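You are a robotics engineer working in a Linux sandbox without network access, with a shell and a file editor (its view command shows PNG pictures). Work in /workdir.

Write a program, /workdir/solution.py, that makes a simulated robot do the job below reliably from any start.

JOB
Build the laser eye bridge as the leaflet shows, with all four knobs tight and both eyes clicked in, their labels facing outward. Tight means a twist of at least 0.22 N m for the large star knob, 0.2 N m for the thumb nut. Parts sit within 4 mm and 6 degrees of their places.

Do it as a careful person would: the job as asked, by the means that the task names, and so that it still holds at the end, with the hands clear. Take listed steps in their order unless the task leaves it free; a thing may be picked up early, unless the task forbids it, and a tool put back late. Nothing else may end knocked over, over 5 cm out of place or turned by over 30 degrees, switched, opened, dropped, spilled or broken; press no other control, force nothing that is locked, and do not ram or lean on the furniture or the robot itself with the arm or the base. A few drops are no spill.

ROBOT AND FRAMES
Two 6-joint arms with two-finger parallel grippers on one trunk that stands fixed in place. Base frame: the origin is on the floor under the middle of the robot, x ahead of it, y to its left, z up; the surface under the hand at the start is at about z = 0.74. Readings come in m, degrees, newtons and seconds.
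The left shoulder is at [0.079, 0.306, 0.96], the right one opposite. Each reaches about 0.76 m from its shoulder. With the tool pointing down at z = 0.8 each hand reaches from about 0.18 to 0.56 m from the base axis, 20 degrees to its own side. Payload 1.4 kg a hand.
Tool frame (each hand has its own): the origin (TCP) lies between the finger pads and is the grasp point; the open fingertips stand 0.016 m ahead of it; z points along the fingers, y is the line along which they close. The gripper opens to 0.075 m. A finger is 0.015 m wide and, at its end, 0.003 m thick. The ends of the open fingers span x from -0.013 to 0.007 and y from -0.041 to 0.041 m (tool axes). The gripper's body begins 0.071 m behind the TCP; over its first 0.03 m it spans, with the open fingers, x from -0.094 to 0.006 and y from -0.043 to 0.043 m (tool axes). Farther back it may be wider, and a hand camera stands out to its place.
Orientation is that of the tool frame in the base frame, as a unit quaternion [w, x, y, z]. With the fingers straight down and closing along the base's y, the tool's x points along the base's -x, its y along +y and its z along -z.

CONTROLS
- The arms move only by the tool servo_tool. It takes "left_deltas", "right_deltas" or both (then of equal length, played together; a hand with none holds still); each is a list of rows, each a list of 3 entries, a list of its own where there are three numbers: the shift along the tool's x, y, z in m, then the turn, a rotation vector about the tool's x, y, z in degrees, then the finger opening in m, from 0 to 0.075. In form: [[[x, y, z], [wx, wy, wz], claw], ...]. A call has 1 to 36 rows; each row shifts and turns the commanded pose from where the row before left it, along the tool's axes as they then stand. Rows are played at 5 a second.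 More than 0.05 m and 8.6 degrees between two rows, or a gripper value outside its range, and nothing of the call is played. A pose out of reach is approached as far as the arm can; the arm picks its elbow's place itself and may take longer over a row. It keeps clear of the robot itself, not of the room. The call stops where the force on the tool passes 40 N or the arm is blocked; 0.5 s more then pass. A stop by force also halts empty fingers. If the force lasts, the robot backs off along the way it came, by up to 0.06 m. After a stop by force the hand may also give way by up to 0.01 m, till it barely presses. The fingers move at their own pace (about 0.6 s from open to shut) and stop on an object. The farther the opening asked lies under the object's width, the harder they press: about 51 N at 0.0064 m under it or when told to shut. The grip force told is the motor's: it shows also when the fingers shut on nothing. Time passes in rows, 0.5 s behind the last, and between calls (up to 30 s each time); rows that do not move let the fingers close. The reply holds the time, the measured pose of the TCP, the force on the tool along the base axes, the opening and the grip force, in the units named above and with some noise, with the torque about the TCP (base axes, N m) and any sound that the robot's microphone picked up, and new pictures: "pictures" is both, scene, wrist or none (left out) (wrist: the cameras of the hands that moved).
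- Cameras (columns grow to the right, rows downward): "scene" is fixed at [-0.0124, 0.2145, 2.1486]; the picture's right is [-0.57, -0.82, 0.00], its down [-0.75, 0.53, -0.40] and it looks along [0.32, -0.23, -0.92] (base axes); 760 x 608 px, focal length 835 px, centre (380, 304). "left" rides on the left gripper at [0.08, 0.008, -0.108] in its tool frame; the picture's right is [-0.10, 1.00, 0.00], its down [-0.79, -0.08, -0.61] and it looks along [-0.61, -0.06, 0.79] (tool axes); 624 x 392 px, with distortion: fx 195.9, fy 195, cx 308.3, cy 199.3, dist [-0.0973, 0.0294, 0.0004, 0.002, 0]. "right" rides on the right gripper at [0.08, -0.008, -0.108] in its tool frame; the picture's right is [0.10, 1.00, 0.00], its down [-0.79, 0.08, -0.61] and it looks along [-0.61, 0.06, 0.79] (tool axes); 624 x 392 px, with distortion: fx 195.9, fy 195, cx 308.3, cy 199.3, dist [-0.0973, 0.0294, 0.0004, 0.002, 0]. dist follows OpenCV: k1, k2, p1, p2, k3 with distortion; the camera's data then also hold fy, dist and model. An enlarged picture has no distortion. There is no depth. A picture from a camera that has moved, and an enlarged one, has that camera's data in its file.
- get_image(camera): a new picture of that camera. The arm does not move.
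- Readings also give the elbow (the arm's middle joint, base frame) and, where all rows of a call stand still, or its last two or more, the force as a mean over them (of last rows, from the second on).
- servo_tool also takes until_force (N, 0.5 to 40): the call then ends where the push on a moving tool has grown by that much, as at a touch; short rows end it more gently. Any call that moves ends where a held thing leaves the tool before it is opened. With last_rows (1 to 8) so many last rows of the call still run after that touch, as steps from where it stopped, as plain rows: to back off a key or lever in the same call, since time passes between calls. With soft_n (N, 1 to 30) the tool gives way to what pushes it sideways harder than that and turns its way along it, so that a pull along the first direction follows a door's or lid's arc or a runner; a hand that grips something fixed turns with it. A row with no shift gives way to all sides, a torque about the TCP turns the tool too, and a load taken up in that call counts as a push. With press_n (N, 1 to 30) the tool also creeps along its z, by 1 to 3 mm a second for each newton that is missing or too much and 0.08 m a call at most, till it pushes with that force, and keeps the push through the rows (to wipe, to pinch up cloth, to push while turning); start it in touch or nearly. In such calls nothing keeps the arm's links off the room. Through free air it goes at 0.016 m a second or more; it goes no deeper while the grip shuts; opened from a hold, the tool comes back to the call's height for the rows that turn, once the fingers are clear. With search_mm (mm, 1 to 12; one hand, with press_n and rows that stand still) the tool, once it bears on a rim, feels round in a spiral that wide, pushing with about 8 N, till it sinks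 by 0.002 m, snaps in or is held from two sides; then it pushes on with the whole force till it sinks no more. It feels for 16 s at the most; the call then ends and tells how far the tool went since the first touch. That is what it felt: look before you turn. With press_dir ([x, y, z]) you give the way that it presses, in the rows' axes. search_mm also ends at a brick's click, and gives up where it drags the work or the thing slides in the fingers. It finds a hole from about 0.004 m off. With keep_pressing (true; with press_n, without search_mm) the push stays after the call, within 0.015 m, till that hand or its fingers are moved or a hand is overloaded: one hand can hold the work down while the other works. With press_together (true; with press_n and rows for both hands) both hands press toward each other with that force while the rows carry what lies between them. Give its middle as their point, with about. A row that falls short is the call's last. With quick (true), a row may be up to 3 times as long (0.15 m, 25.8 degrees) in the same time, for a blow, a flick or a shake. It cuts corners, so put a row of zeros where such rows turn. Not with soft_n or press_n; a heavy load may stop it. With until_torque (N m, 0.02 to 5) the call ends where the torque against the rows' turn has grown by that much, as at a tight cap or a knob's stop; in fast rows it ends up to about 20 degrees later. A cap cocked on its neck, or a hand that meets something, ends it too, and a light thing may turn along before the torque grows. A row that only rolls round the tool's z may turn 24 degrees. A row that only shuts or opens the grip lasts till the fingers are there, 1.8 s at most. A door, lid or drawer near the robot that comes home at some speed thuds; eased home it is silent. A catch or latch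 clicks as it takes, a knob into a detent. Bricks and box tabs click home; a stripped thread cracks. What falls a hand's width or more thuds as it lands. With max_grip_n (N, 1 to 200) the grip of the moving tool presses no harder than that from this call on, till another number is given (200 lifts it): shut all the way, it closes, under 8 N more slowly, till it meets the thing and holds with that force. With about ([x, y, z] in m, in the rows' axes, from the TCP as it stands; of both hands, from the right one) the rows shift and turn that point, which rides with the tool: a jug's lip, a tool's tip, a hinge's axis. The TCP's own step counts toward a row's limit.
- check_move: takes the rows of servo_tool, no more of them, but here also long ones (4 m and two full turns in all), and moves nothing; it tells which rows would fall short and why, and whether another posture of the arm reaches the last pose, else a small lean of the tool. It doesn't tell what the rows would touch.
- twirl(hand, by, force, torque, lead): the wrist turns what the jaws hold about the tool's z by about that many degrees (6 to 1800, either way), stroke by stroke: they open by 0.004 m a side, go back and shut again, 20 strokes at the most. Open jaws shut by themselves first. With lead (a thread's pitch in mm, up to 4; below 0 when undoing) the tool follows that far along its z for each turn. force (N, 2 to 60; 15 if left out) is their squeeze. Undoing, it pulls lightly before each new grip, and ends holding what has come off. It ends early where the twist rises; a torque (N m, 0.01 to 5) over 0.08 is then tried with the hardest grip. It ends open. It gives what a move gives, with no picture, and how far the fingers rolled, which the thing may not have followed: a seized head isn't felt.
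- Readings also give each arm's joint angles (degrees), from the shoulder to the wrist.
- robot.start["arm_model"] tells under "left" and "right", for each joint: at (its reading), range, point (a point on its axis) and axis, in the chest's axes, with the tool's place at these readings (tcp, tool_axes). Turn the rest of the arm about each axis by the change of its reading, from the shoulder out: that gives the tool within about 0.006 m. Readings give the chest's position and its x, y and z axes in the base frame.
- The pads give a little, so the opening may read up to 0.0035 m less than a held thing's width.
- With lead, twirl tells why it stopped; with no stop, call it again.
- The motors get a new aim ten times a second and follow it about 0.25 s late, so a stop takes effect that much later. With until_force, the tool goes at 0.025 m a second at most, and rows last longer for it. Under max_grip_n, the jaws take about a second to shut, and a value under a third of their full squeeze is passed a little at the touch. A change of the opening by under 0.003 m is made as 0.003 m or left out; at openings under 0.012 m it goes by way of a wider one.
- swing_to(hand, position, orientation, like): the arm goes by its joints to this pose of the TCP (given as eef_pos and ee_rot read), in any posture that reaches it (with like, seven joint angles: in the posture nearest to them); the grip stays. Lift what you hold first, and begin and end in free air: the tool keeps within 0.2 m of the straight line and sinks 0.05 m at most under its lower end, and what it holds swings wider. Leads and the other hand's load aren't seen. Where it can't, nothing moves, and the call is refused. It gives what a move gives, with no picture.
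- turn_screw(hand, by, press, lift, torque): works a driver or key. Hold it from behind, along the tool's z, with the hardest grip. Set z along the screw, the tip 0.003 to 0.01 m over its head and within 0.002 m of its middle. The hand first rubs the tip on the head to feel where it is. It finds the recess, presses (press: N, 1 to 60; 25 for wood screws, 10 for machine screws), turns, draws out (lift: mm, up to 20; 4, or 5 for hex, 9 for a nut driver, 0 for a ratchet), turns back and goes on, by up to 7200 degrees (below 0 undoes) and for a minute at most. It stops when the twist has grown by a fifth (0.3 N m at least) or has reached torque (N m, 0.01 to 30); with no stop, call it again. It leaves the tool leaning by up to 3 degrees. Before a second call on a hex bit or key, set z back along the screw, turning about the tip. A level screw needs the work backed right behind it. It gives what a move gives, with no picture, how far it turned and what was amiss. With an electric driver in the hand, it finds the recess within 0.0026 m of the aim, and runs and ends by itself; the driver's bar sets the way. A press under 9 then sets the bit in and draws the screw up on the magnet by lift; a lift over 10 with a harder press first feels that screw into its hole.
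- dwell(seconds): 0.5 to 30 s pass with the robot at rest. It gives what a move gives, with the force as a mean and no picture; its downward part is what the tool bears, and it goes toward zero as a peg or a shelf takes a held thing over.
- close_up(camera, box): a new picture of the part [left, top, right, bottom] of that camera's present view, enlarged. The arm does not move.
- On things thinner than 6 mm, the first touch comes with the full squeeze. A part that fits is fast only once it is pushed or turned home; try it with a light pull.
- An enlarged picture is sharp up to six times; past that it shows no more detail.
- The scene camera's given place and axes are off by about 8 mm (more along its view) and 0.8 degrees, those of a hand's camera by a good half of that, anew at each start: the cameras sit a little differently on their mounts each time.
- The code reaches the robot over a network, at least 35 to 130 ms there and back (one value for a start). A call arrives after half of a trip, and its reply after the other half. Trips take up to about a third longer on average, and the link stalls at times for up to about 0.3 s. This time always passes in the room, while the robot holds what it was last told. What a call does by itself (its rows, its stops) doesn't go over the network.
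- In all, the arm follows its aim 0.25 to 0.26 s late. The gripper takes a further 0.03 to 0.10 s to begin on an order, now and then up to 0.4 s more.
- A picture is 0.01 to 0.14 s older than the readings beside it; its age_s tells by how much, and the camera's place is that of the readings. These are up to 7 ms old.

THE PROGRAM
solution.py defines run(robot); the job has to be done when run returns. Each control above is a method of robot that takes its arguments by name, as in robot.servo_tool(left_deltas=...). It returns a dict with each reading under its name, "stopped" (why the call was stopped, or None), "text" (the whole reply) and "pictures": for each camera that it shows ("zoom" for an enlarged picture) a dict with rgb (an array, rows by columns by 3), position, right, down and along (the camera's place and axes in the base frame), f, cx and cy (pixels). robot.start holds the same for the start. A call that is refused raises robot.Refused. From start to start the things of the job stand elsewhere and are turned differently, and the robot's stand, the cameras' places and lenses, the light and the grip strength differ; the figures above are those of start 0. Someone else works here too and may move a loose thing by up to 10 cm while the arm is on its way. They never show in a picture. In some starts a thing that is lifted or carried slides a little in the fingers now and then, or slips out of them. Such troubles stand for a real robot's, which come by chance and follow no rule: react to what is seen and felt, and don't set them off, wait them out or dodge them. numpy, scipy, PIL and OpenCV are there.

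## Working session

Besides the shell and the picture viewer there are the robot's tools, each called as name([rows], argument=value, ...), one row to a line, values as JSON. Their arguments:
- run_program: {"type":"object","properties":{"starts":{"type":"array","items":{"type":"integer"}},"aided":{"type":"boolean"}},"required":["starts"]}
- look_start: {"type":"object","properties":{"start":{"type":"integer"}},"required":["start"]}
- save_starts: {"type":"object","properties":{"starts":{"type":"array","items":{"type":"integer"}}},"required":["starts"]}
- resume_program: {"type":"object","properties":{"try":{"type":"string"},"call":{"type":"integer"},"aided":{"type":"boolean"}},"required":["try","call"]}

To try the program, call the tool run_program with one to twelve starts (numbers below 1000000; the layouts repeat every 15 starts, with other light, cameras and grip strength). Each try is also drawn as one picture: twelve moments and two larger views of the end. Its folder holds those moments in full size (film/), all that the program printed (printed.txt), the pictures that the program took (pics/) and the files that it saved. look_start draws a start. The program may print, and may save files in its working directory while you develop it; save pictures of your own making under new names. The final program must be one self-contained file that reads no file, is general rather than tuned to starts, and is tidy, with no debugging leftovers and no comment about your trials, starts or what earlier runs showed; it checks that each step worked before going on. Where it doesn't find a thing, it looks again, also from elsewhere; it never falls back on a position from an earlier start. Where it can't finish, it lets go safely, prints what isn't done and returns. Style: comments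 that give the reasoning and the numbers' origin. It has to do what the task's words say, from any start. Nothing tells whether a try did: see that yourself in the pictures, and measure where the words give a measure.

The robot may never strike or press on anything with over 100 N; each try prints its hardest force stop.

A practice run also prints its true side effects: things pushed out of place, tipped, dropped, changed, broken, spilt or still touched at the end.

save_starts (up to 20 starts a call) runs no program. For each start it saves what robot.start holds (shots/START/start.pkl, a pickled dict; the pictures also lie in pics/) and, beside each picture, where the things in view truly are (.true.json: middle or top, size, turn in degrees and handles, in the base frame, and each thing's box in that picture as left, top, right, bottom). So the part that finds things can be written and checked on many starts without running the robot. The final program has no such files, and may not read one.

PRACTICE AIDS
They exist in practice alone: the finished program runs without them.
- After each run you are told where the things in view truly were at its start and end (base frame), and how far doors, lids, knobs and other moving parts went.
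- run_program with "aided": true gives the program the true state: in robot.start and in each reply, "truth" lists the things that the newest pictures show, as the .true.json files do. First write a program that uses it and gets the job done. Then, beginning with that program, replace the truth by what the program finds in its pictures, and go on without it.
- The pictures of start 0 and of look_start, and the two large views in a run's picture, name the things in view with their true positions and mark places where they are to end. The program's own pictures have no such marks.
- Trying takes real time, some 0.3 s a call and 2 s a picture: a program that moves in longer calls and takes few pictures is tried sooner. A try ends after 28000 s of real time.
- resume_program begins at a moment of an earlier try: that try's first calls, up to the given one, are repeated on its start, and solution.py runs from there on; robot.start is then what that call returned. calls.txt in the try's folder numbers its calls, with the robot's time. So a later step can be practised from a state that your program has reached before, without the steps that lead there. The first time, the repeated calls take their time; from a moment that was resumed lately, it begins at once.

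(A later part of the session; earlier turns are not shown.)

```bash
cd /workdir; cat src/30*
```

```text
# ----------------------------------------------------------------------------------------------
# The things, in millimetres, as measured on enlarged pictures. Each has its origin at the middle
# of its foot and stands as in the finished bridge: x along the bar, y away from the eyes, z up.
# ----------------------------------------------------------------------------------------------

SOCKET_X, STUD_X, FRAME_Y, POCKET_Y = 125., 45., -22.5, -22.5
PLATE_TOP, FRAME_TOP, SOCKET_TOP = 6., 10.9, 34.
POST_FOOT, POST_BODY, POST_TOP = 28., 110., 154.
SPACER_TOP, BAR_TOP, BAR_STUD_TOP = 18., 16., 28.
TAB_BOTTOM, TAB_TOP, POCKET_TOP, POCKET_FLOOR = 54.5, 58., 22.1, 3.

# The middle of a finger's rounded end, in the tool frame. A grasp puts this point on the part.
PINCH = np.array([-1.5, 0., 7.]) * MM


def base_shape():
    shape = Shape().mark(rectangle(319.05, 93.65, PLATE_TOP - 0.6, 0, -7.53), tint=(1, -0.7, 1), weight=0.5)
    shape.solid(np.vstack([rectangle(319, 93.6, z, 0, -7.53) for z in (0, PLATE_TOP - 0.7)]))
    shape.mark(rectangle(119.8, 15.8, PLATE_TOP, 0, 18.1), tint=DARK)                   # the name plate
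    for x in (-SOCKET_X, SOCKET_X):
        shape.block(32, -16, 16, PLATE_TOP, SOCKET_TOP, x).mark(rectangle(15.3, 15.3, SOCKET_TOP, x), weight=0.5)
    outer, inner = (np.array([rectangle(a, b, z, 0, FRAME_Y) for z in (PLATE_TOP, FRAME_TOP)])
                    for a, b in ((149.9, 33.8), (141.5, 25.4)))
    shape.loft(outer, crease=0, tint=DARK, solid=False)
    walls = unit(np.cross(UP, np.roll(inner[0], -1, 0) - inner[0]))
    shape.edges(inner[0], np.roll(inner[0], -1, 0), walls, -UP, 0, DARK)
    shape.edges(inner[1], np.roll(inner[1], -1, 0), walls, UP, 0, DARK)
    for i in range(4):
        shape.solid(np.vstack([outer[:, [i - 1, i]], inner[:, [i - 1, i]]]).reshape(-1, 3))
    return shape


def leaflet_shape():
    """An A3 board that leans back by 34 degrees."""
    back, high = 297 * np.sin(34 * DEG), 297 * np.cos(34 * DEG)
    face = np.array([[-210, 0, 0], [210, 0, 0], [210, back, high], [-210, back, high]])
    foot = rectangle(420, back, 0, 0, back / 2)
    return Shape().mark(face, unit([0, -high, back]), tint=(1, 1, 1)).solid(np.vstack([face, foot]))


def post_shape():
    shape = Shape().loft([circle(19, POST_FOOT), circle(19, POST_BODY - 1), circle(17, POST_BODY)], crease=0.3)
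    shape.loft([circle(7.3, POST_BODY), circle(7.3, POST_TOP - 1), circle(6, POST_TOP)], 0.3, [0], weight=0.7)
    return shape.block(12, -6, 6, 0, POST_FOOT, skip=[1])


def bar_shape():
    shape = Shape().block(289.9, -8.93, 8.93, 0, BAR_TOP)
    for side in (-1, 1):
        shape.mark(circle(9.9, BAR_TOP, side * SOCKET_X), tint=DARK)
        shape.loft([circle(7.9, z, side * STUD_X) for z in (BAR_TOP, BAR_STUD_TOP)], skip=[0], weight=0.6)
    return shape


def knob_shape(diameter, lobes, tint):
    """A head with six lobes and rounded edges on a bright collar."""
    steps = ((2.3, 14), (0.7, 14.35), (0, 15.15), (0, 24.35), (0.7, 25.15), (2.3, 25.5))
    shape = Shape().loft([circle(diameter - less, z, lobes=lobes, n=72) for less, z in steps], 0, tint=tint)
    return shape.loft([circle(18.9, 0), circle(18.9, 14)], 0, [1], weight=0.5)


def hanger_shape():
    shape = Shape().block(29.7, -13.35, 13.35, TAB_BOTTOM, TAB_TOP).mark(circle(9.9, TAB_TOP))
    shape.block(29.7, 9.7, 13.35, 43.2, TAB_BOTTOM, skip=[1])
    shape.block(29.7, -13.35, -9.6, POCKET_TOP, TAB_BOTTOM, skip=[0, 1])
    return shape.block(47.2, -35.6, -9.4, 0, POCKET_TOP).mark(rectangle(43.2, 20.2, POCKET_TOP, 0, POCKET_Y))


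def eye_shape():
    rings = [rectangle(39.9 - less, 16.9 - less, z) for less, z in ((2.8, 0), (0, 1.4), (0, 48.6), (2.8, 50))]
    return Shape().loft(rings, 0.3, tint=DARK)


def finger_shape(side):
    """Rows: z, back edge, inner and outer face (from the pad's plane), in the tool frame."""
    rows = ((-51.4, -92, .55, 24), (-37.4, -58, .55, 18.2), (-23.4, -39, .55, 12.3), (-11.4, -28, .55, 7.5),
            (0.6, -20.7, .55, 5.5), (11.6, -11.2, .55, 3.5), (14.6, -5.5, .1, 2))
    rings = [rectangle(5.4 - x, outer - inner, z, (5.4 + x) / 2, side * (inner + outer) / 2)
             for z, x, inner, outer in rows]
    shape = Shape().loft(rings, 0, [0], False, tint=DARK)
    for i in (0, 2, 4):
        shape.solid(np.vstack(rings[i:i + 3]))
    return shape.solid(np.vstack([rectangle(108, 27, z, -48, side * 13.5) for z in (-80, -51)]))


FINGERS = {side: finger_shape(side) for side in (-1, 1)}
PALM = Shape().solid(np.vstack([rectangle(100, 90, z, -42) for z in (-105, -60)]))


def hand_shape(width):
    shape = Shape().add(PALM, np.eye(4))
    for side, finger in FINGERS.items():
        shape.add(finger, shift(y=side * width / 2))
    return shape


def hand_balls(side):
    """Balls that fill the hand: x, y, z and radius, and how far each moves with the opening.

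    Those away from the fingertips are a few millimetres too large, as errors of tilt count more there.
    """
    balls = []
    for z, radius, xs in ((14, 1.5, (4.5, -0.5, -5.5)), (10, 2, (4, -3, -10)), (4, 2.6, (3.5, -6, -15.5)),
                          (-3, 3.2, (3, -9, -20)), (-11, 4.2, (2, -11, -24)), (-20, 6, (1, -15, -31)),
                          (-30, 8.5, (-1, -21, -41)), (-42, 11.5, (-3, -26, -47, -66)),
                          (-56, 14, (-5, -32, -59, -86)), (-71, 15, (-5, -33, -61, -89))):
        balls += [(x, sign * radius, z, radius, sign / 2) for x in xs for sign in (-1, 1)]
    balls += [(x, y, -80, 17, 0) for x in (-7, -34, -61, -88) for y in (-29, 0, 29)]          # palm
    balls += [(-44, 0, z, 35, 0) for z in (-105, -135, -165, -195)] + [(-86, 0, -97, 21, 0)]  # body
    balls += [(x, side * 5, -121, 9, 0) for x in (0, 17, 34, 51, 68)]                         # camera's stalk
    balls += [(86 + x, side * 8 + y, -117 + z, 6, 0)                                          # its cube
              for x, z in ((13, 2), (-2, 13), (-13, -2), (2, -13)) for y in (-9, 9)] + [(86, side * 8, -117, 14, 0)]
    balls = np.array(balls, float)
    return balls[:, :3] * MM, balls[:, 3] * MM, balls[:, 4]


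class Obstacles:
    """Boxes, each with a pose, half sizes, a radius for its upright edges and a skin all round."""

    def __init__(self, rows=()):
        self.rows = list(rows)
        self.back = inverse(np.array([row[0] for row in self.rows]).reshape(-1, 4, 4)).astype(np.float32)
        self.sizes = np.array([row[1:] for row in self.rows], np.float32).reshape(-1, 5)

    def distances(self, points, pick=slice(None)):
        back, sizes = self.back[pick], self.sizes[pick]
        flat = points.reshape(-1, 3).astype(np.float32)
        x, y, z = (np.abs(flat @ back[:, i, :3].T + back[:, i, 3]) - sizes[:, i] for i in range(3))
        side = np.hypot(np.maximum(x + sizes[:, 3], 0), np.maximum(y + sizes[:, 3], 0)) - sizes[:, 3]
        return (np.hypot(np.maximum(side, 0), np.maximum(z, 0)) - sizes[:, 4]).reshape(points.shape[:-1] + (-1,))

    def gap(self, centres, radii):
        """Least free space round each set of balls, counted up to 3 cm."""
        middle = centres.reshape(-1, 3).mean(0)
        near = self.distances(middle) < (length(centres - middle) + radii).max() + 0.03
        if not near.any():
            return np.full(centres.shape[:-2], 0.03)
        return np.minimum((self.distances(centres, near).min(-1) - radii).min(-1), 0.03)


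class Kind:
    """What is known about a sort of thing.

    boxes:  (x, y, z0, z1, size in x, size in y, round) that hold it, for keeping clear
    copies: the turns that leave it the same
    grips:  (pinch point, closing direction, width, cost); the hand may come from any side round
            that direction. Costs count against a plain, firm grasp.
    """

    def __init__(self, name, colour, shape, boxes, copies=(np.eye(4),), grips=()):
        self.name, self.colour, self.shape, self.copies = name, colour, shape, np.array(copies)
        self.boxes = [(shift(x * MM, y * MM, (z0 + z1) / 2 * MM), a / 2 * MM, b / 2 * MM, (z1 - z0) / 2 * MM,
                       is_round * a / 2 * MM) for x, y, z0, z1, a, b, is_round in boxes]
        self.corners = np.vstack(shape.hulls)
        volumes = [a * b * c for _, a, b, c, _ in self.boxes]
        self.middle = np.average([box[0][:3, 3] for box in self.boxes], 0, volumes)
        self.radius = length(self.corners - self.middle).max()
        self.balls = self.fill()
        self.rests = [self.resting(np.eye(4), (0, 0))]
        if grips:
            self.grasps, self.widths, self.costs = self.all_grasps(grips)
            self.rests = self.all_rests()

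    def obstacles(self, T, skin=0.):
        return [(T @ pose, a, b, c, radius, skin) for pose, a, b, c, radius in self.boxes]

    def fill(self):
        """Points on the thing's hull pieces, 12 mm apart at most."""
        points = []
        for pose, a, b, c, radius in self.boxes:
            steps = [np.linspace(-h, h, 2 + int(h / 0.006)) for h in (a, b, c)]
            grid = np.array(list(itertools.product(*steps)))
            if radius:
                grid[:, :2] = unit(grid[:, :2]) * np.minimum(length(grid[:, :2]), radius)[:, None]
            points.append(place(pose, grid))
        return np.vstack(points)

    def all_grasps(self, grips):
        """Tool poses in the thing's frame, every 5 degrees round each grip, where the hand has room."""
        centres, radii, opens = hand_balls(0)
        body, found = Obstacles(self.obstacles(np.eye(4))), []
        for point, axis, width, cost in grips:
            axis = unit(axis)
            x = unit(np.cross(axis, UP if abs(axis[2]) < 0.9 else [0, 1, 0]))
            start = frame(np.c_[x, axis, np.cross(x, axis)], np.array(point) * MM)
            poses = start @ turn(1, np.arange(0, 360, 5) * DEG) @ frame(p=-PINCH)
            balls = centres + np.outer(opens * (width + 3) * MM, [0, 1, 0])
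            free = body.gap(balls @ np.swapaxes(poses[:, :3, :3], 1, 2) + poses[:, None, :3, 3], radii) > 0
            found += [(pose, width * MM, cost) for pose in poses[free]]
        return (np.array(column) for column in zip(*found))

    def all_rests(self):
        """Poses in which it can lie on the table, with its middle over the origin."""
        hull, ups = ConvexHull(self.corners), []
        for corners, plane in zip(hull.points[hull.simplices], hull.equations):
            sides = np.cross(np.roll(corners, -1, 0) - corners, self.middle - corners) @ plane[:3]
            new = all((self.copies[:, :3, :3] @ up @ -plane[:3]).max() < 0.97 for up in ups)
            if new and (sides.min() > -1e-9 or sides.max() < 1e-9):
                ups.append(-plane[:3])
        return [self.resting(frame(Rotation.align_vectors([UP], [up])[0].as_matrix()), (0, 0))
                for up in sorted(ups, key=lambda up: -up[2])]

    def resting(self, T, xy):
        """On the table, turned as T and with its middle over xy."""
        R = T[:3, :3]
        return frame(R, np.r_[np.asarray(xy)[:2] - (R @ self.middle)[:2], TABLE - (self.corners @ R[2]).min()])

    def headings(self, T, step):
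        """Turns about the upright, in steps, that make T look different."""
        alike = (self.copies[:, :3, :3] @ T[2, :3] @ T[2, :3] > 0.999).sum()
        return np.arange(0, 2 * np.pi / alike - 1e-6, step)


def turns(count):
    return turn(2, np.arange(count) * 2 * np.pi / count)


def level_axis(degrees):
    return np.array([np.cos(degrees * DEG), np.sin(degrees * DEG), 0.])


def both_ways(grips):
    return [(point, sign * np.array(axis), width, cost) for point, axis, width, cost in grips for sign in (1, -1)]


def knob_kind(name, colour, diameter, lobes, flats, tint):
    return Kind(name, colour, knob_shape(diameter, lobes, tint),
                [(0, 0, 0, 14, 19, 19, True), (0, 0, 14, 26.5, flats + 1, flats + 1, True)], turns(6),
                [((0, 0, 21), Y, flats, 0), ((0, 0, 15), Y, flats, 1)])


X, Y = level_axis(0), level_axis(90)
BASE = Kind("base", "grey", base_shape(),
            [(0, -7.5, 0, PLATE_TOP, 320, 94, False), (0, FRAME_Y, 0, FRAME_TOP, 150, 34, False)]
            + [(x, 0, 0, SOCKET_TOP, 32, 32, False) for x in (-SOCKET_X, SOCKET_X)]
            + [(x, y, 0, 11, 10, 10, True) for x in (-149, 149) for y in (-44, 29)])
# As an obstacle the leaning board is a stair of boxes.
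LEAFLET = Kind("leaflet", "grey", leaflet_shape(),
               [(0, 85 + z / 3, z, z + 15, 424, 170 - z / 1.5, False) for z in range(0, 120, 15)]
               + [(0, 125, 120, 250, 424, 90, False)])
RACK_HOLES = [shift(x * MM, 0, 6 * MM) for x in (-30, 30)]
RACK = Kind("rack", "grey", Shape().block(120.5, -30.2, 30.2, 0, 31.3), [(0, 0, 0, 32, 121, 61, False)], turns(2))
# A pinch point 13 mm over the table keeps the fingertips 2 mm off it at any tilt. The strip is
# taken higher, to clear its frame.
STRIP = Kind("reflector strip", "orange", Shape().block(140, -12.05, 12.05, 0, 15, crease=0.5, tint=(1, -0.3, -0.7)),
             [(0, 0, 0, 15, 140, 24, False)], turns(2),
             [((x, 0, z), Y, 24, abs(x) / 60 + extra) for x in (-55, -35, -18, 0, 18, 35, 55)
              for z, extra in ((16, 0), (13, 0.2), (2, 0.2))]
             + both_ways([((x, y, 7.5), UP, 15, 0.3) for x in (-50, 0, 50) for y in (-4, 4)]))
POST = Kind("post", "grey", post_shape(),
            [(0, 0, 0, POST_FOOT, 12, 12, False), (0, 0, POST_FOOT, POST_BODY, 19, 19, True),
             (0, 0, POST_BODY, POST_TOP, 8, 8, True)], turns(4),
            [((0, 0, 88), level_axis(a), 19, 0) for a in range(0, 90, 10)])
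SPACER = Kind("spacer", "blue",
              Shape().loft([circle(23, 0), circle(23, SPACER_TOP)], 0.5, tint=(-0.6, -0.4, 1))
              .mark(circle(9, SPACER_TOP), tint=DARK).mark(circle(9, 0)[::-1], -UP, tint=DARK),
              [(0, 0, 0, SPACER_TOP, 23, 23, True)],
              [*turns(36), *turns(36) @ about([0, 0, SPACER_TOP / 2 * MM], turn(0, np.pi))],
              [((0, 0, 13), Y, 23, 0)])
# The bar often lies across the arm's reach, where only its round studs can be gripped.
BAR = Kind("cross bar", "grey", bar_shape(),
           [(0, 0, 0, BAR_TOP, 290, 18, False)] + [(x, 0, BAR_TOP, BAR_STUD_TOP, 8, 8, True) for x in (-STUD_X, STUD_X)],
           turns(2),
           [((x, 0, 13), Y, 18, abs(x) / 25) for x in (-15, 0, 15)]
           + both_ways([((0, y, 8), UP, 16, 0.3) for y in (-4, 4)])
           + [((STUD_X, 0, BAR_TOP + 12), level_axis(a), 8, 1 + abs(np.sin(a * DEG))) for a in range(0, 360, 10)])
STAR_KNOB = knob_kind("star knob", "grey", 37.4, 2.7, 34, DARK)
THUMB_NUT = knob_kind("thumb nut", "red", 26.7, 2., 24.2, (1, -1, -0.5))
HANGER = Kind("hanger", "grey", hanger_shape(),
              [(0, POCKET_Y, 0, POCKET_TOP, 47.2, 26.2, False), (0, -11.5, POCKET_TOP, TAB_TOP, 30, 4, False),
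               (0, 0, TAB_BOTTOM, TAB_TOP, 30, 27, False), (0, 11.5, 43, TAB_TOP, 30, 4, False)],
              grips=both_ways([((0, -12, 59), X, 30, 0), ((0, -6, 53), X, 30, 0.2), ((0, 0, 54), Y, 27, 0.2)]
                              + [((0, y, z), X, 47.2, 0.4) for y, z in ((POCKET_Y, 14), (-17, 11), (-28, 11))]
                              + [((x, POCKET_Y, 12), Y, 26.2, 0.6) for x in (-22, 22)]))
EYE = Kind("laser eye", "grey", eye_shape(), [(0, 0, 0, 50, 40, 17, False)],
           grips=both_ways([((0, y, z), X, 40, 0) for y in (-4.5, 4.5) for z in (7, 25, 43)]
                           + [((x, y, 25), UP, 50, 0.2) for y in (-4.5, 4.5) for x in (-13, 0, 13)]
                           + [((x, 0, z), Y, 17, 0.1) for x, z in ((0, 8), (0, 42), (-12, 25), (12, 25))]))
```

```bash
cd /workdir; cat src/40*
```

```text
# ----------------------------------------------------------------------------------------------
# An arm: its calibration, its camera, and motion that allows for soft, sticky joints
# ----------------------------------------------------------------------------------------------

OPEN = 0.075
# From pushing on the table and from the lag of the readings behind the command.
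STIFFNESS = np.array([80., 80., 80., 10., 10., 10.])                    # N m a radian
FRICTION = np.array([0.22, 0.7, 0.45, 0.35, 0.4, 0.3]) * DEG            # how far a command leads a moving joint
# The unknowns of a calibration: name, usual values, and how much they may differ from these.
ERRORS = (("zero", np.zeros(6), np.array([1, 1, 1, 3, 3, 2]) * DEG),
          ("root", np.zeros(6), spread([10, 10, 5], [0.7, 0.8, 0.001])),
          ("mount", np.zeros(6), spread(6, 0.4)),
          ("play", np.array([0.15, 0.04, 0.01, 0.01, 0.04, 0.04]) * DEG, np.array([3, 2, 1, 1, 2, 2]) * DEG / 100),
          ("droop", np.array([0, 0.15, 0, 0.2, 0.25, 0]) * DEG, np.array([0.001, 2, 2, 2, 1.5, 0.001]) * DEG / 10))


class Calibration:
    """Where an arm and its camera truly are, given its readings."""

    def __init__(self, shoulder, camera, x):
        self.x = x
        self.zero, root, mount, self.play, self.droop = (usual + part * size for (_, usual, size), part
                                                         in zip(ERRORS, x.reshape(-1, 6)))
        self.root = frame(p=shoulder) @ pose_of(root)
        self.mount = camera @ pose_of(mount)

    def angles(self, links):
        return links + self.zero + self.droop * gravity_load(links + self.zero)

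    def tool(self, links):
        return self.root @ chain(self.angles(links))[3]

    def links(self, T):
        angles = joints_for(inverse(self.root) @ T)
        return angles - self.zero - self.droop * gravity_load(angles)


class Arm:
    """`links` are the joint readings less the gears' play; all paths are given in these."""

    def __init__(self, robot, name):
        self.robot, self.name, self.side = robot, name, 1 if name == "left" else -1
        model = robot.start["arm_model"][name]
        self.shoulder = np.array([*model["point"][0][:2], robot.start["chest position"][2] + model["point"][1][2]])
        self.q = self.from_degrees(model["at"])
        self.camera = inverse(self.read_pose(self.q)) @ given_pose(robot.start["pictures"][name])
        self.calibrate(np.zeros(6 * len(ERRORS)))
        self.centres, self.radii, self.opens = hand_balls(self.side)
        self.slack = np.zeros(6)            # where each gear stands in its play, -1 to 1
        self.way = np.zeros(6)              # the way each joint was last driven
        self.sent, self.aim = self.q.copy(), self.q.copy()       # the command, and the links it is to give
        self.band = FRICTION + self.true.play
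        self.width = robot.start[name + "_width"]
        self.opening = min(self.width, OPEN)
        self.reply, self.lens = robot.start, View(robot.start["pictures"][name], name, np.eye(4))
        self.held, self.in_hand = None, None
        self.home = self.true.links(shift(0.24, 0.53 * self.side, 0.99) @ pointing(45 * DEG * self.side, 10 * DEG))

    def calibrate(self, x):
        self.true = Calibration(self.shoulder, self.camera, x)

    def from_degrees(self, readings):
        """The seven readings (one of them a dummy) as the angles of `chain`; the left arm is mirrored."""
        signs = np.array([-self.side, 1, 1, 1, -self.side, -self.side])
        return (np.array(readings, float)[[0, 1, 3, 4, 5, 6]] - [0, 0, 0, 0, 90, 0]) * signs * DEG

    def read_pose(self, q):
        return frame(p=self.shoulder) @ chain(q)[3]

    @property
    def links(self):
        return self.q - self.true.play * self.slack

    @property
    def tool(self):
        return self.true.tool(self.links)

    @property
    def camera_pose(self):
        return self.tool @ self.true.mount

    def sees(self, tools, points, width):
        """For each tool pose: which points its camera shows, well inside the picture and past the fingers."""
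        local = (points - tools[:, None, :3, 3]) @ tools[:, :3, :3]
        x, y, z = np.moveaxis(place(inverse(self.true.mount), local), -1, 0)
        hidden = hand_shape(width).hides(local.reshape(-1, 3), self.true.mount[:3, 3]).reshape(x.shape)
        return (np.abs(x) < 1.3 * z) & (np.abs(y) < 0.9 * z) & ~hidden

    def balls(self, links, width, load=None):
        """Centres and radii of balls that fill hand and forearm, and the points of a load in the tool frame."""
        elbow, end, wrist, tool = chain(self.true.angles(links))
        width = np.broadcast_to(width, links.shape[:-1])
        hand = self.centres + self.opens[:, None] * width[..., None, None] * Y
        if load is not None:
            hand = np.concatenate([hand, np.broadcast_to(load, hand.shape[:-2] + load.shape)], -2)
        hand = hand @ np.swapaxes(tool[..., :3, :3], -1, -2) + tool[..., None, :3, 3]
        motor = wrist[..., :3, 3] - 0.065 * wrist[..., :3, 0]
        arm = np.stack([motor] + [end + (elbow - end) * t for t in np.linspace(0, 1, 6)], -2)
        radii = np.r_[np.full(7, 0.042), self.radii, np.zeros(0 if load is None else len(load))]
        return place(self.true.root, np.concatenate([arm, hand], -2)), radii

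    def all_balls(self):
        """The whole arm as it stands."""
        centres, radii = self.balls(self.links, self.width)
        upper = np.linspace(centres[6], self.shoulder - 0.06 * UP, 8)
        return np.vstack([centres, upper]), np.r_[radii, np.full(8, 0.06)]

    # -- readings ------------------------------------------------------------------------------

    def refine(self, q, pose, T, sigma):
        """Joint readings are rounded to 0.1 degrees; a pose read with them is finer."""
        J = jacobian(pose, q) / sigma[:, None]
        return q + np.linalg.solve(J.T @ J + np.eye(6) / (0.04 * DEG) ** 2, J.T @ (difference(T, pose(q)) / sigma))

    def take(self, reply, passed=()):
        """Takes in the readings of a reply. `passed` are the readings expected on the way there."""
        self.reply, before = reply, self.q
        w, *xyz = reply[self.name + "_ee_rot"]
        T = frame(Rotation.from_quat([*xyz, w]).as_matrix(), reply[self.name + "_eef_pos"])
        self.q = self.refine(self.from_degrees(reply[self.name + "_joint angles"]), self.read_pose, T, spread(0.1, 0.05))
        self.width = reply[self.name + "_width"]
        moved = np.where(np.abs(self.q - before) > 0.04 * DEG, self.q - before, 0)
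        self.slack = np.clip(self.slack + moved / np.maximum(self.true.play, 1e-4), -1, 1)
        for q in passed:
            self.slack = np.where(np.abs(self.q - q) > 0.6 * DEG, np.sign(self.q - q), self.slack)

    def view(self, picture):
        self.q = self.refine(self.q, lambda q: self.read_pose(q) @ self.camera, given_pose(picture), spread(0.1, 0.01))
        view = View(picture, self.name, self.camera_pose)
        view.paint(view.mask, hand_shape(self.width), self.tool, 0.5 * MM)
        return view

    # -- motion --------------------------------------------------------------------------------

    def swing(self, q):
        """A move by the joints. Afterwards the commanded pose, which no reading tells, is known."""
        T = self.read_pose(q)
        x, y, z, w = Rotation.from_matrix(T[:3, :3]).as_quat()
        before = self.q
        self.take(self.robot.swing_to(hand=self.name, position=T[:3, 3].tolist(), orientation=[w, x, y, z]), [before])
        self.sent, self.aim = q.copy(), self.links
        self.way = np.clip((self.sent - self.q) / FRICTION, -1, 1)

    def rows_to(self, start, end, opening, quick):
        """Rows that lead the command from one set of joint angles to another."""
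        limit = 3 if quick else 1
        for count in itertools.count(1):
            poses = chain(np.linspace(start, end, count + 1))[3]
            steps = vector_of(inverse(poses[:-1]) @ poses[1:])
            if length(steps[:, :3]).max() < 0.049 * limit and length(steps[:, 3:]).max() < 8.5 * DEG * limit:
                return [[step[:3].tolist(), (step[3:] / DEG).tolist(), float(opening)] for step in steps]

    def follow(self, path, opening=None, free=True, rest=1, **options):
        """Drives the links along a path, a row for each entry, and tells why it was stopped, if it was.

        A joint that reverses has its command carried over the dead band at once. In free air the
        lag that is left at the end is taken as the new measure of friction and load.
        """
        path = np.reshape(path, (-1, 6))
        openings = np.broadcast_to(self.opening if opening is None else opening, len(path))
        rows, last = [], self.aim
        for links, self.opening in zip(path, openings):
            step = links - last
            way = np.where(np.abs(step) > 0.004 * DEG, np.sign(step), self.way)
            command = self.sent + step + self.band * (way - self.way)
            rows += self.rows_to(self.sent, command, self.opening, options.get("quick"))
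            self.sent, self.way, last = command, way, links
        rows += [[[0, 0, 0], [0, 0, 0], float(self.opening)]] * rest
        passed = np.vstack([self.aim, path[:-1]]) + self.true.play * self.slack
        for first in range(0, len(rows), 36):
            reply = self.robot.servo_tool(**{self.name + "_deltas": rows[first:first + 36]}, **options)
            if reply["stopped"]:
                break
        self.take(reply, () if reply["stopped"] else passed)
        self.aim = self.links if free or reply["stopped"] else last
        if reply["stopped"]:                # the robot has put its command where the tool stands
            self.sent, self.way = self.q.copy(), np.zeros(6)
        return reply["stopped"]

    def paced(self, corners, pace=1.):
        """A path through joint-space corners, 35 mm or 7 degrees a row, that eases in and out."""
        fine = np.vstack([np.linspace(a, b, 8, endpoint=False) for a, b in zip(corners, corners[1:])] + [corners[-1]])
        poses = chain(fine)[3]
        steps = vector_of(inverse(poses[:-1]) @ poses[1:])
        effort = np.max([length(steps[:, :3]) / 0.035, length(steps[:, 3:]) / (7 * DEG),
                         np.abs(np.diff(fine, axis=0)).max(1) / (7 * DEG)], 0) / pace
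        clock = np.r_[0, np.cumsum(effort + 1e-9)]
        count = int(np.ceil(clock[-1] + 1.5))
        speeds = np.minimum(np.minimum(0.5 * np.arange(1, count + 1), 0.12 * 3. ** np.minimum(np.arange(count), 3)[::-1]), 1)
        marks = np.cumsum(speeds) / speeds.sum() * clock[-1]
        return np.stack([np.interp(marks, clock, joint) for joint in fine.T], 1)

    def straight(self, T, pace=0.3):
        """The path on which the tool goes straight to T."""
        start = self.true.tool(self.aim)
        way = difference(T, start)
        share = np.linspace(0, 1, 2 + int(length(way[:3]) / 0.006 + length(way[3:]) / (3 * DEG)))[:, None]
        poses = frame(p=share * way[:3]) @ about(start[:3, 3], pose_of(share * np.r_[0, 0, 0, way[3:]])) @ start
        links = self.true.links(poses[1:])
        if room(links).min() < -3.5 * DEG:
            raise Mishap("a pose is out of reach")
        return self.paced(np.vstack([self.aim, links]), pace)

    def line(self, T, pace=0.3, **options):
        stopped = self.follow(self.straight(T, pace), **options)
        if stopped:
            raise Mishap("the %s hand was stopped: %s" % (self.name, stopped))

    def settle(self, goal, tolerance, point=np.eye(4), rounds=6):
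        """Nudges `point`, a frame on the tool, till it is within `tolerance` of goal.

        The light wrist joints start and stop most finely, so the others join in only if they must.
        """
        for _ in range(rounds):
            error = difference(goal, self.tool @ point) / tolerance
            if np.abs(error).max() < 1:
                return True
            J = jacobian(lambda links: self.true.tool(links) @ point, self.links) / tolerance[:, None]
            for joints in ([3], [4], [3, 4], [3, 4, 5], [1, 3, 4, 5], [1, 2, 3, 4, 5], [0, 1, 2, 3, 4, 5]):
                step, part = np.zeros(6), J[:, joints]
                step[joints] = np.linalg.solve(part.T @ part + np.eye(len(joints)) / (3 * DEG) ** 2, part.T @ error)
                if np.abs(error - J @ step).max() < 0.65:
                    break
            step[np.abs(J * step).max(0) < 0.15] = 0
            self.aim = self.links
            if self.follow(self.aim + step * np.array([[0.5], [0.85], [1]])):
                raise Mishap("the %s hand was stopped" % self.name)
        return np.abs(difference(goal, self.tool @ point) / tolerance).max() < 1

    def grip(self, opening, **options):
        self.opening = opening
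        self.take(self.robot.servo_tool(**{self.name + "_deltas": [[[0, 0, 0], [0, 0, 0], float(opening)]] * 2}, **options))
```

```bash
cd /workdir; cat src/45* src/50* src/55*
```

```text
# ----------------------------------------------------------------------------------------------
# Whatever stands out from the table's colour
# ----------------------------------------------------------------------------------------------

CELL = 2 * MM
# All of the table that a hand can reach, and a margin.
GRID = np.stack(np.meshgrid(np.arange(0.17, 0.86, CELL), np.arange(-0.72, 0.72, CELL), [TABLE], indexing="ij"),
                -1)[:, :, 0]
Blob = namedtuple("Blob", "points colour")


class TableMap:
    """A view redrawn as the table seen from above; `seen` and `odd` mark its cells."""

    def __init__(self, view, hidden):
        self.view = view
        self.pixels, depth = view.project(GRID)
        sharp = view.focal[0] * 4 * MM > depth * np.sqrt(length(GRID - view.T[:3, 3]) / (view.T[2, 3] - TABLE))
        self.seen = sharp & view.shows(GRID) & ~self.covers(hidden)
        shade = np.log(cv2.GaussianBlur(view.sample(self.pixels), (0, 0), 0.8) + 8)
        # The commonest colour is the table's; light and glare shift it slowly from place to place.
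        self.change = shade - np.median(shade[self.seen] if self.seen.any() else shade[0], 0)
        for _ in range(2):
            plain = (self.seen & ~self.stands_out()).astype(np.float32)
            share = cv2.blur(plain, (61, 61))[..., None]
            self.change -= cv2.blur(self.change * plain[..., None], (61, 61)) / (share + 0.01)
        self.odd = self.seen & self.stands_out()

    def covers(self, mask):
        return self.view.sample(self.pixels, mask) > 0

    def stands_out(self):
        """Shadows keep the table's hue and take up to half of its light."""
        light = self.change.mean(2)
        less_green, hue = self.change @ [0.5, -1, 0.5], length(self.change - light[..., None])
        return (less_green > np.where(light < -0.3, 0.045, 0.07)) | (hue > 0.16) | (light > 0.3) | (light < -0.75)

    def blobs(self, known):
        """The odd patches outside the mask `known`; the smallest part covers 4 square centimetres."""
        odd = (self.odd & ~self.covers(known)).astype(np.uint8)
        odd = cv2.morphologyEx(odd, cv2.MORPH_OPEN, np.ones((2, 2), np.uint8))
        count, labels = cv2.connectedComponents(cv2.dilate(odd, np.ones((3, 3), np.uint8)))
        labels[odd == 0] = 0
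        for label in np.flatnonzero(np.bincount(labels.ravel(), minlength=count)[1:] * CELL ** 2 > 1.5e-4) + 1:
            red, green, blue = self.change[labels == label].T
            colours = np.select([blue - red > 0.3, (red - green > 0.5) & (blue - green < -0.1), red - green > 0.65],
                                ["blue", "orange", "red"], "grey")
            for colour in np.unique(colours):
                points = GRID[labels == label][colours == colour]
                if len(points) * CELL ** 2 > 1.2e-4:
                    yield Blob(points, str(colour))


# ----------------------------------------------------------------------------------------------
# The bench: what stands where, looking at it, and moving through it
# ----------------------------------------------------------------------------------------------

PARTS = {BAR: 1, STRIP: 1, POST: 2, HANGER: 2, EYE: 2, STAR_KNOB: 2, THUMB_NUT: 2, SPACER: 2}
FURNITURE = [(shift(0.5, 0, TABLE - 0.5), 2, 2, 0.5, 0, 0),           # the table
             (shift(0, 0, 0.8), 0.165, 0.47, 0.1, 0, 0)]              # the stand that carries the arms
# Until the table is surveyed, the hands stay over the height of a post and short of the leaflet's top.
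UNSURVEYED = [(shift(0.6, 0, TABLE), 0.45, 1, 0.165, 0, 0), (shift(1, 0, TABLE), 0.25, 1, 0.26, 0, 0)]
BERTH = 0.02                    # kept from everything in transit; the arm cuts corners by about half of it


class Thing:
    """A thing and its pose. It is loose while it is a part that is not built in yet."""

    def __init__(self, kind, T):
        self.kind, self.T, self.loose = kind, T, kind in PARTS

    @property
    def middle(self):
        return place(self.T, self.kind.middle)


class SceneCamera:
    name = "scene"

    def __init__(self, robot):
        self.camera_pose = given_pose(robot.start["pictures"]["scene"])
        self.lens = self.view(robot.start["pictures"]["scene"])

    def view(self, picture):
        return View(picture, self.name, self.camera_pose)


class Bench:
    def __init__(self, robot):
        self.robot, self.scene = robot, SceneCamera(robot)
        self.arms = [Arm(robot, "left"), Arm(robot, "right")]
        self.things, self.unknown = [], UNSURVEYED
        self.chance = np.random.default_rng(0)

    def all_of(self, kind):
        return [thing for thing in self.things if thing.kind is kind]

    def around(self, point, radius, without=()):
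        """Shapes and poses of the things that come within `radius` of a point."""
        return [(thing.kind.shape, thing.T) for thing in self.things
                if thing not in without and length(thing.middle - point) < radius + thing.kind.radius]

    # -- pictures ------------------------------------------------------------------------------

    def look(self, camera, points=None, margin=0.):
        """A new picture, enlarged round the given points if there are any."""
        if points is None:
            picture = self.robot.get_image(camera=camera.name)["pictures"][camera.name]
        else:
            lens = camera.lens
            lens.T = camera.camera_pose
            pixels = np.clip(lens.project(points)[0], 0, lens.size)
            low, high = pixels.min(0), pixels.max(0)
            size = (high - low + 2 * lens.pixels(np.mean(points, 0), margin)) / lens.size
            size = np.clip(size.max(), 1 / 6, 0.98) * lens.size            # sharp up to six times
            corner = np.clip((low + high - size) / 2, 0, lens.size - size)
            box = [int(value) for value in (*corner, *(corner + size))]
            picture = self.robot.close_up(camera=camera.name, box=box)["pictures"]["zoom"]
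        view = camera.view(picture)
        for arm in self.arms:
            if arm is not camera:
                centres, radii = arm.all_balls()
                view.paint_balls(view.mask, centres, radii + 0.01)
        return view

    # -- moving --------------------------------------------------------------------------------

    def obstacles(self, without=(), arm=None):
        """All but the given things; for an arm, also the other arm."""
        rows = FURNITURE + self.unknown
        for thing in self.things:
            if thing not in without and all(thing is not each.held for each in self.arms):
                rows = rows + thing.kind.obstacles(thing.T, 0 if thing.kind in PARTS or thing.kind is BASE else 3 * MM)
        for other in self.arms:
            if arm is not None and other is not arm:
                centres, radii = other.all_balls()
                rows = rows + [(frame(p=centre), 0, 0, 0, 0, radius + 0.02)
                               for centre, radius in zip(centres, radii) if radius > 0.03]
                rows.append((other.tool @ shift(z=-0.05), 0.1, 0.07, 0.07, 0, 0))
        return Obstacles(rows)

    def route(self, arm, goal, width):
        """Joint-space corners of a free way to `goal`: direct, else over raised or random waypoints."""
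        obstacles = self.obstacles(arm=arm)
        load = place(arm.in_hand, arm.held.kind.balls) if arm.held else None
        ends = np.array([arm.aim, goal])
        tips, gaps = arm.true.tool(ends)[:, :3, 3], obstacles.gap(*arm.balls(ends, width, load))
        checked = {}

        def free(a, b):
            key = (a.tobytes(), b.tobytes())
            if key not in checked:
                path = np.linspace(a, b, 3 + int(np.abs(b - a) @ [1, 1, 1, 0.6, 0.6, 0.3] / (2 * DEG)))
                # Near a tight end the berth may be less; it has to widen on the way out.
                away = length(arm.true.tool(path)[:, None, :3, 3] - tips)
                need = np.minimum((gaps + 0.2 * away).min(1), BERTH) - 2 * MM
                checked[key] = all((obstacles.gap(*arm.balls(path[part::4], width, load)) >= need[part::4]).all()
                                   for part in (2, 0, 1, 3) if part < len(path))
            return checked[key]

        def raised(links):
            moves = [(0, 0), (7, 0), (15, 0), (15, 20), (28, 0), (28, 25), (42, 15)]
            return [np.clip(links + np.array([0, -up - back, back, up, 0, 0]) * DEG,
                            np.minimum(links, JOINT_LOW), np.maximum(links, JOINT_HIGH)) for up, back in moves]

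        starts, finishes = ([via for via in raised(end) if free(end, via)] for end in ends)
        pairs = sorted(itertools.product(starts, finishes), key=lambda pair: length(np.array(pair) - ends).sum())
        for a, b in pairs:
            if free(a, b):
                return [ends[0], a, b, goal]
        for _ in range(60 if pairs else 0):
            a, b = pairs[self.chance.integers(len(pairs))]
            via = np.clip((a + b) / 2 + self.chance.normal([0, -20, 10, 0, 0, 0], 20) * DEG, JOINT_LOW, JOINT_HIGH)
            if free(a, via) and free(via, b):
                return [ends[0], a, via, b, goal]
        raise Mishap("there is no free way for the %s hand" % arm.name)

    def go(self, arm, goal, opening=None, pace=1.):
        """Takes an arm to the given links, after the other has made room."""
        for other in self.arms:
            if other is not arm and goal is not arm.home:
                self.park(other)
        if not arm.held and opening is not None and opening < arm.opening:
            arm.grip(opening)
        stopped = arm.follow(arm.paced(self.route(arm, goal, arm.width), pace))
        if stopped:
            raise Mishap("the %s hand was stopped on its way: %s" % (arm.name, stopped))
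        if not arm.held and opening is not None and opening > arm.opening:
            arm.grip(opening)

    def park(self, arm):
        if np.abs(arm.links - arm.home).max() > 5 * DEG:
            self.go(arm, arm.home)


# ----------------------------------------------------------------------------------------------
# Finding the things
# ----------------------------------------------------------------------------------------------

FOUND = 0.6                     # the share of a thing's outline that a picture has to confirm


class Survey:
    def __init__(self, bench):
        self.bench = bench

    def missing(self):
        wanted = {BASE: 1, LEAFLET: 1, RACK: 1, **PARTS}
        return [kind for kind, count in wanted.items() if len(self.bench.all_of(kind)) < count]

    def viewpoints(self, near=None):
        """The scene camera, and then the hands' cameras from high over the table."""
        bench = self.bench
        if not any(arm.held for arm in bench.arms):
            for arm in bench.arms:
                bench.park(arm)
        yield bench.scene
        stops = []
        for arm, (heading, out, tilt) in itertools.product(bench.arms, (
                (-25, 0.28, 15), (15, 0.28, 15), (-55, 0.3, 10), (-40, 0.42, 25), (0, 0.42, 25), (40, 0.3, 10))):
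            heading *= arm.side * DEG
            T = frame(p=np.r_[arm.shoulder[:2], 1.] + out * level_axis(heading / DEG)) @ pointing(heading, tilt * DEG)
            stops.append((0 if near is None else length(place(T, [0, 0, 0.28]) - near), arm, arm.true.links(T)))
        for _, arm, links in sorted(stops, key=lambda stop: stop[0]):
            try:
                bench.go(arm, links)
                yield arm
            except Mishap:
                continue

    def find(self, kinds=None, near=None):
        """Looks from more and more places till none of the kinds is missing."""
        for camera in self.viewpoints(near):
            self.scan(camera, kinds)
            if not any(kinds is None or kind in kinds for kind in self.missing()):
                return True
        return False

    def scan(self, camera, kinds=None):
        """Forgets loose things that are not where they were, and puts names to unexplained patches."""
        bench = self.bench
        wide = bench.look(camera)
        for arm in bench.arms:
            if arm.held:
                wide.paint(wide.mask, arm.held.kind.shape, arm.tool @ arm.in_hand, 4 * MM)
        table = TableMap(wide, wide.mask)
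        for thing in list(bench.things):
            if thing.loose and thing.kind is not POST and self.filled(table, thing.kind, thing.T, thing) < 0.3:
                bench.things.remove(thing)
        tried = []
        while True:
            wanted = [kind for kind in self.missing() if kinds is None or kind in kinds]
            known = np.zeros_like(wide.mask)
            for thing in bench.things:
                wide.paint(known, thing.kind.shape, thing.T, 4 * MM if thing.kind in PARTS else 7 * MM)
            blobs = [blob for blob in table.blobs(known) if self.suspects(blob, wanted)
                     and not any(colour == blob.colour and length(blob.points.mean(0) - middle) < 6 * MM
                                 for middle, colour in tried)]
            if not blobs:
                return
            blob = max(blobs, key=lambda blob: len(blob.points))
            if not self.identify(camera, table, blob, self.suspects(blob, wanted)):
                tried.append((blob.points.mean(0), blob.colour))

    def filled(self, table, kind, T, thing=None):
        """The share of a thing's silhouette that stands out from the table; 1 if little of it is in view."""
        if any(thing is not None and arm.held is thing for arm in self.bench.arms):
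            return 1.
        own, others = np.zeros((2,) + table.view.mask.shape, np.uint8)
        table.view.paint(own, kind.shape, T)
        for other in self.bench.things:
            if other is not thing:
                table.view.paint(others, other.kind.shape, other.T)
        cells = table.covers(own)
        shown = cells & table.seen & ~table.covers(others)
        return table.odd[shown].mean() if shown.sum() > max(0.6 * cells.sum(), 20) else 1.

    @staticmethod
    def suspects(blob, kinds):
        """The kinds whose colour and size would make such a patch, even if half hidden or not alone."""
        area, span = len(blob.points) * CELL ** 2, length(np.ptp(blob.points, axis=0))
        return [kind for kind in kinds if kind.colour == blob.colour and span > 0.7 * kind.radius
                and (kind is LEAFLET) == (area > 0.045) and area > (0.012 if kind is BASE else 0)]

    def identify(self, camera, table, blob, kinds):
        bench, wide = self.bench, table.view
        view = wide if kinds == [LEAFLET] else bench.look(camera, blob.points[::3], 0.02)
        pixel, offsets = wide.project(blob.points)[0].mean(0), blob.points - blob.points.mean(0)
        long_way = np.linalg.eigh(offsets.T @ offsets)[1][:, 2]
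        others = bench.around(blob.points.mean(0), 0.15 + length(offsets).max())
        sigma = spread([15, 15, 2], [0.4, 0.4, 10]) if len(bench.things) else spread(15, [2, 2, 10])
        best, score = None, FOUND
        for usual in (True, False):
            for kind in kinds:
                for rest in kind.rests[:1] if usual else kind.rests[1:]:
                    middle = wide.at_height(pixel, place(rest, kind.middle)[2])
                    poses = [kind.resting(turn(2, heading) @ rest, middle)
                             for heading in self.headings(kind, rest, long_way)]
                    radius = 0.012 + abs(length(offsets).max() - kind.radius)
                    if kind is LEAFLET:
                        poses, radius = self.leaflet_poses(blob), 0.06
                    found = locate(kind.shape, poses, [view], radius, sigma, others)
                    if found.quality > score and self.plausible(kind, found, view, table):
                        best, score = Thing(kind, found.T), found.quality
            if score > 0.8:
                break
        if best:
            bench.things.append(best)
            if best.kind is RACK:
                self.posts_in(best, camera)
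        return best

    def plausible(self, kind, found, view, table):
        whole = View.__new__(View)
        whole.__dict__.update(view.__dict__, shows=lambda points: np.ones(len(points), bool))
        return (found.support > 0.4 * len(outline(kind.shape, found.T, whole).points)
                and self.filled(table, kind, found.T) > 0.45)

    @staticmethod
    def headings(kind, rest, long_way):
        """A long thing lies along its patch; a compact one may be turned any way."""
        headings = kind.headings(rest, min(12 * DEG, 6 * MM / kind.radius))
        corners = place(rest, kind.corners)[:, :2]
        sizes, axes = np.linalg.eigh(np.cov(corners.T))
        if sizes[1] > 6 * sizes[0] and kind.radius > 0.06:
            across = turn(2, headings)[:, :2, :2] @ axes[:, 0] @ long_way[:2]
            headings = headings[np.abs(across) < np.sin(12 * DEG)]
        return headings

    @staticmethod
    def leaflet_poses(blob):
        """The board stands on the near edge of its patch and faces the robot."""
        near = blob.points[blob.points[:, 0] < blob.points[:, 0].min() + 0.07]
        foot = np.r_[near[:, 0].mean() - 0.02, near[:, 1].mean(), TABLE]
        return frame(p=foot) @ turn(2, np.arange(-120, -59, 2) * DEG)

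    def posts_in(self, rack, camera):
        bench = self.bench
        for hole in RACK_HOLES:
            if POST in self.missing():
                bench.things.append(Thing(POST, rack.T @ hole))
```

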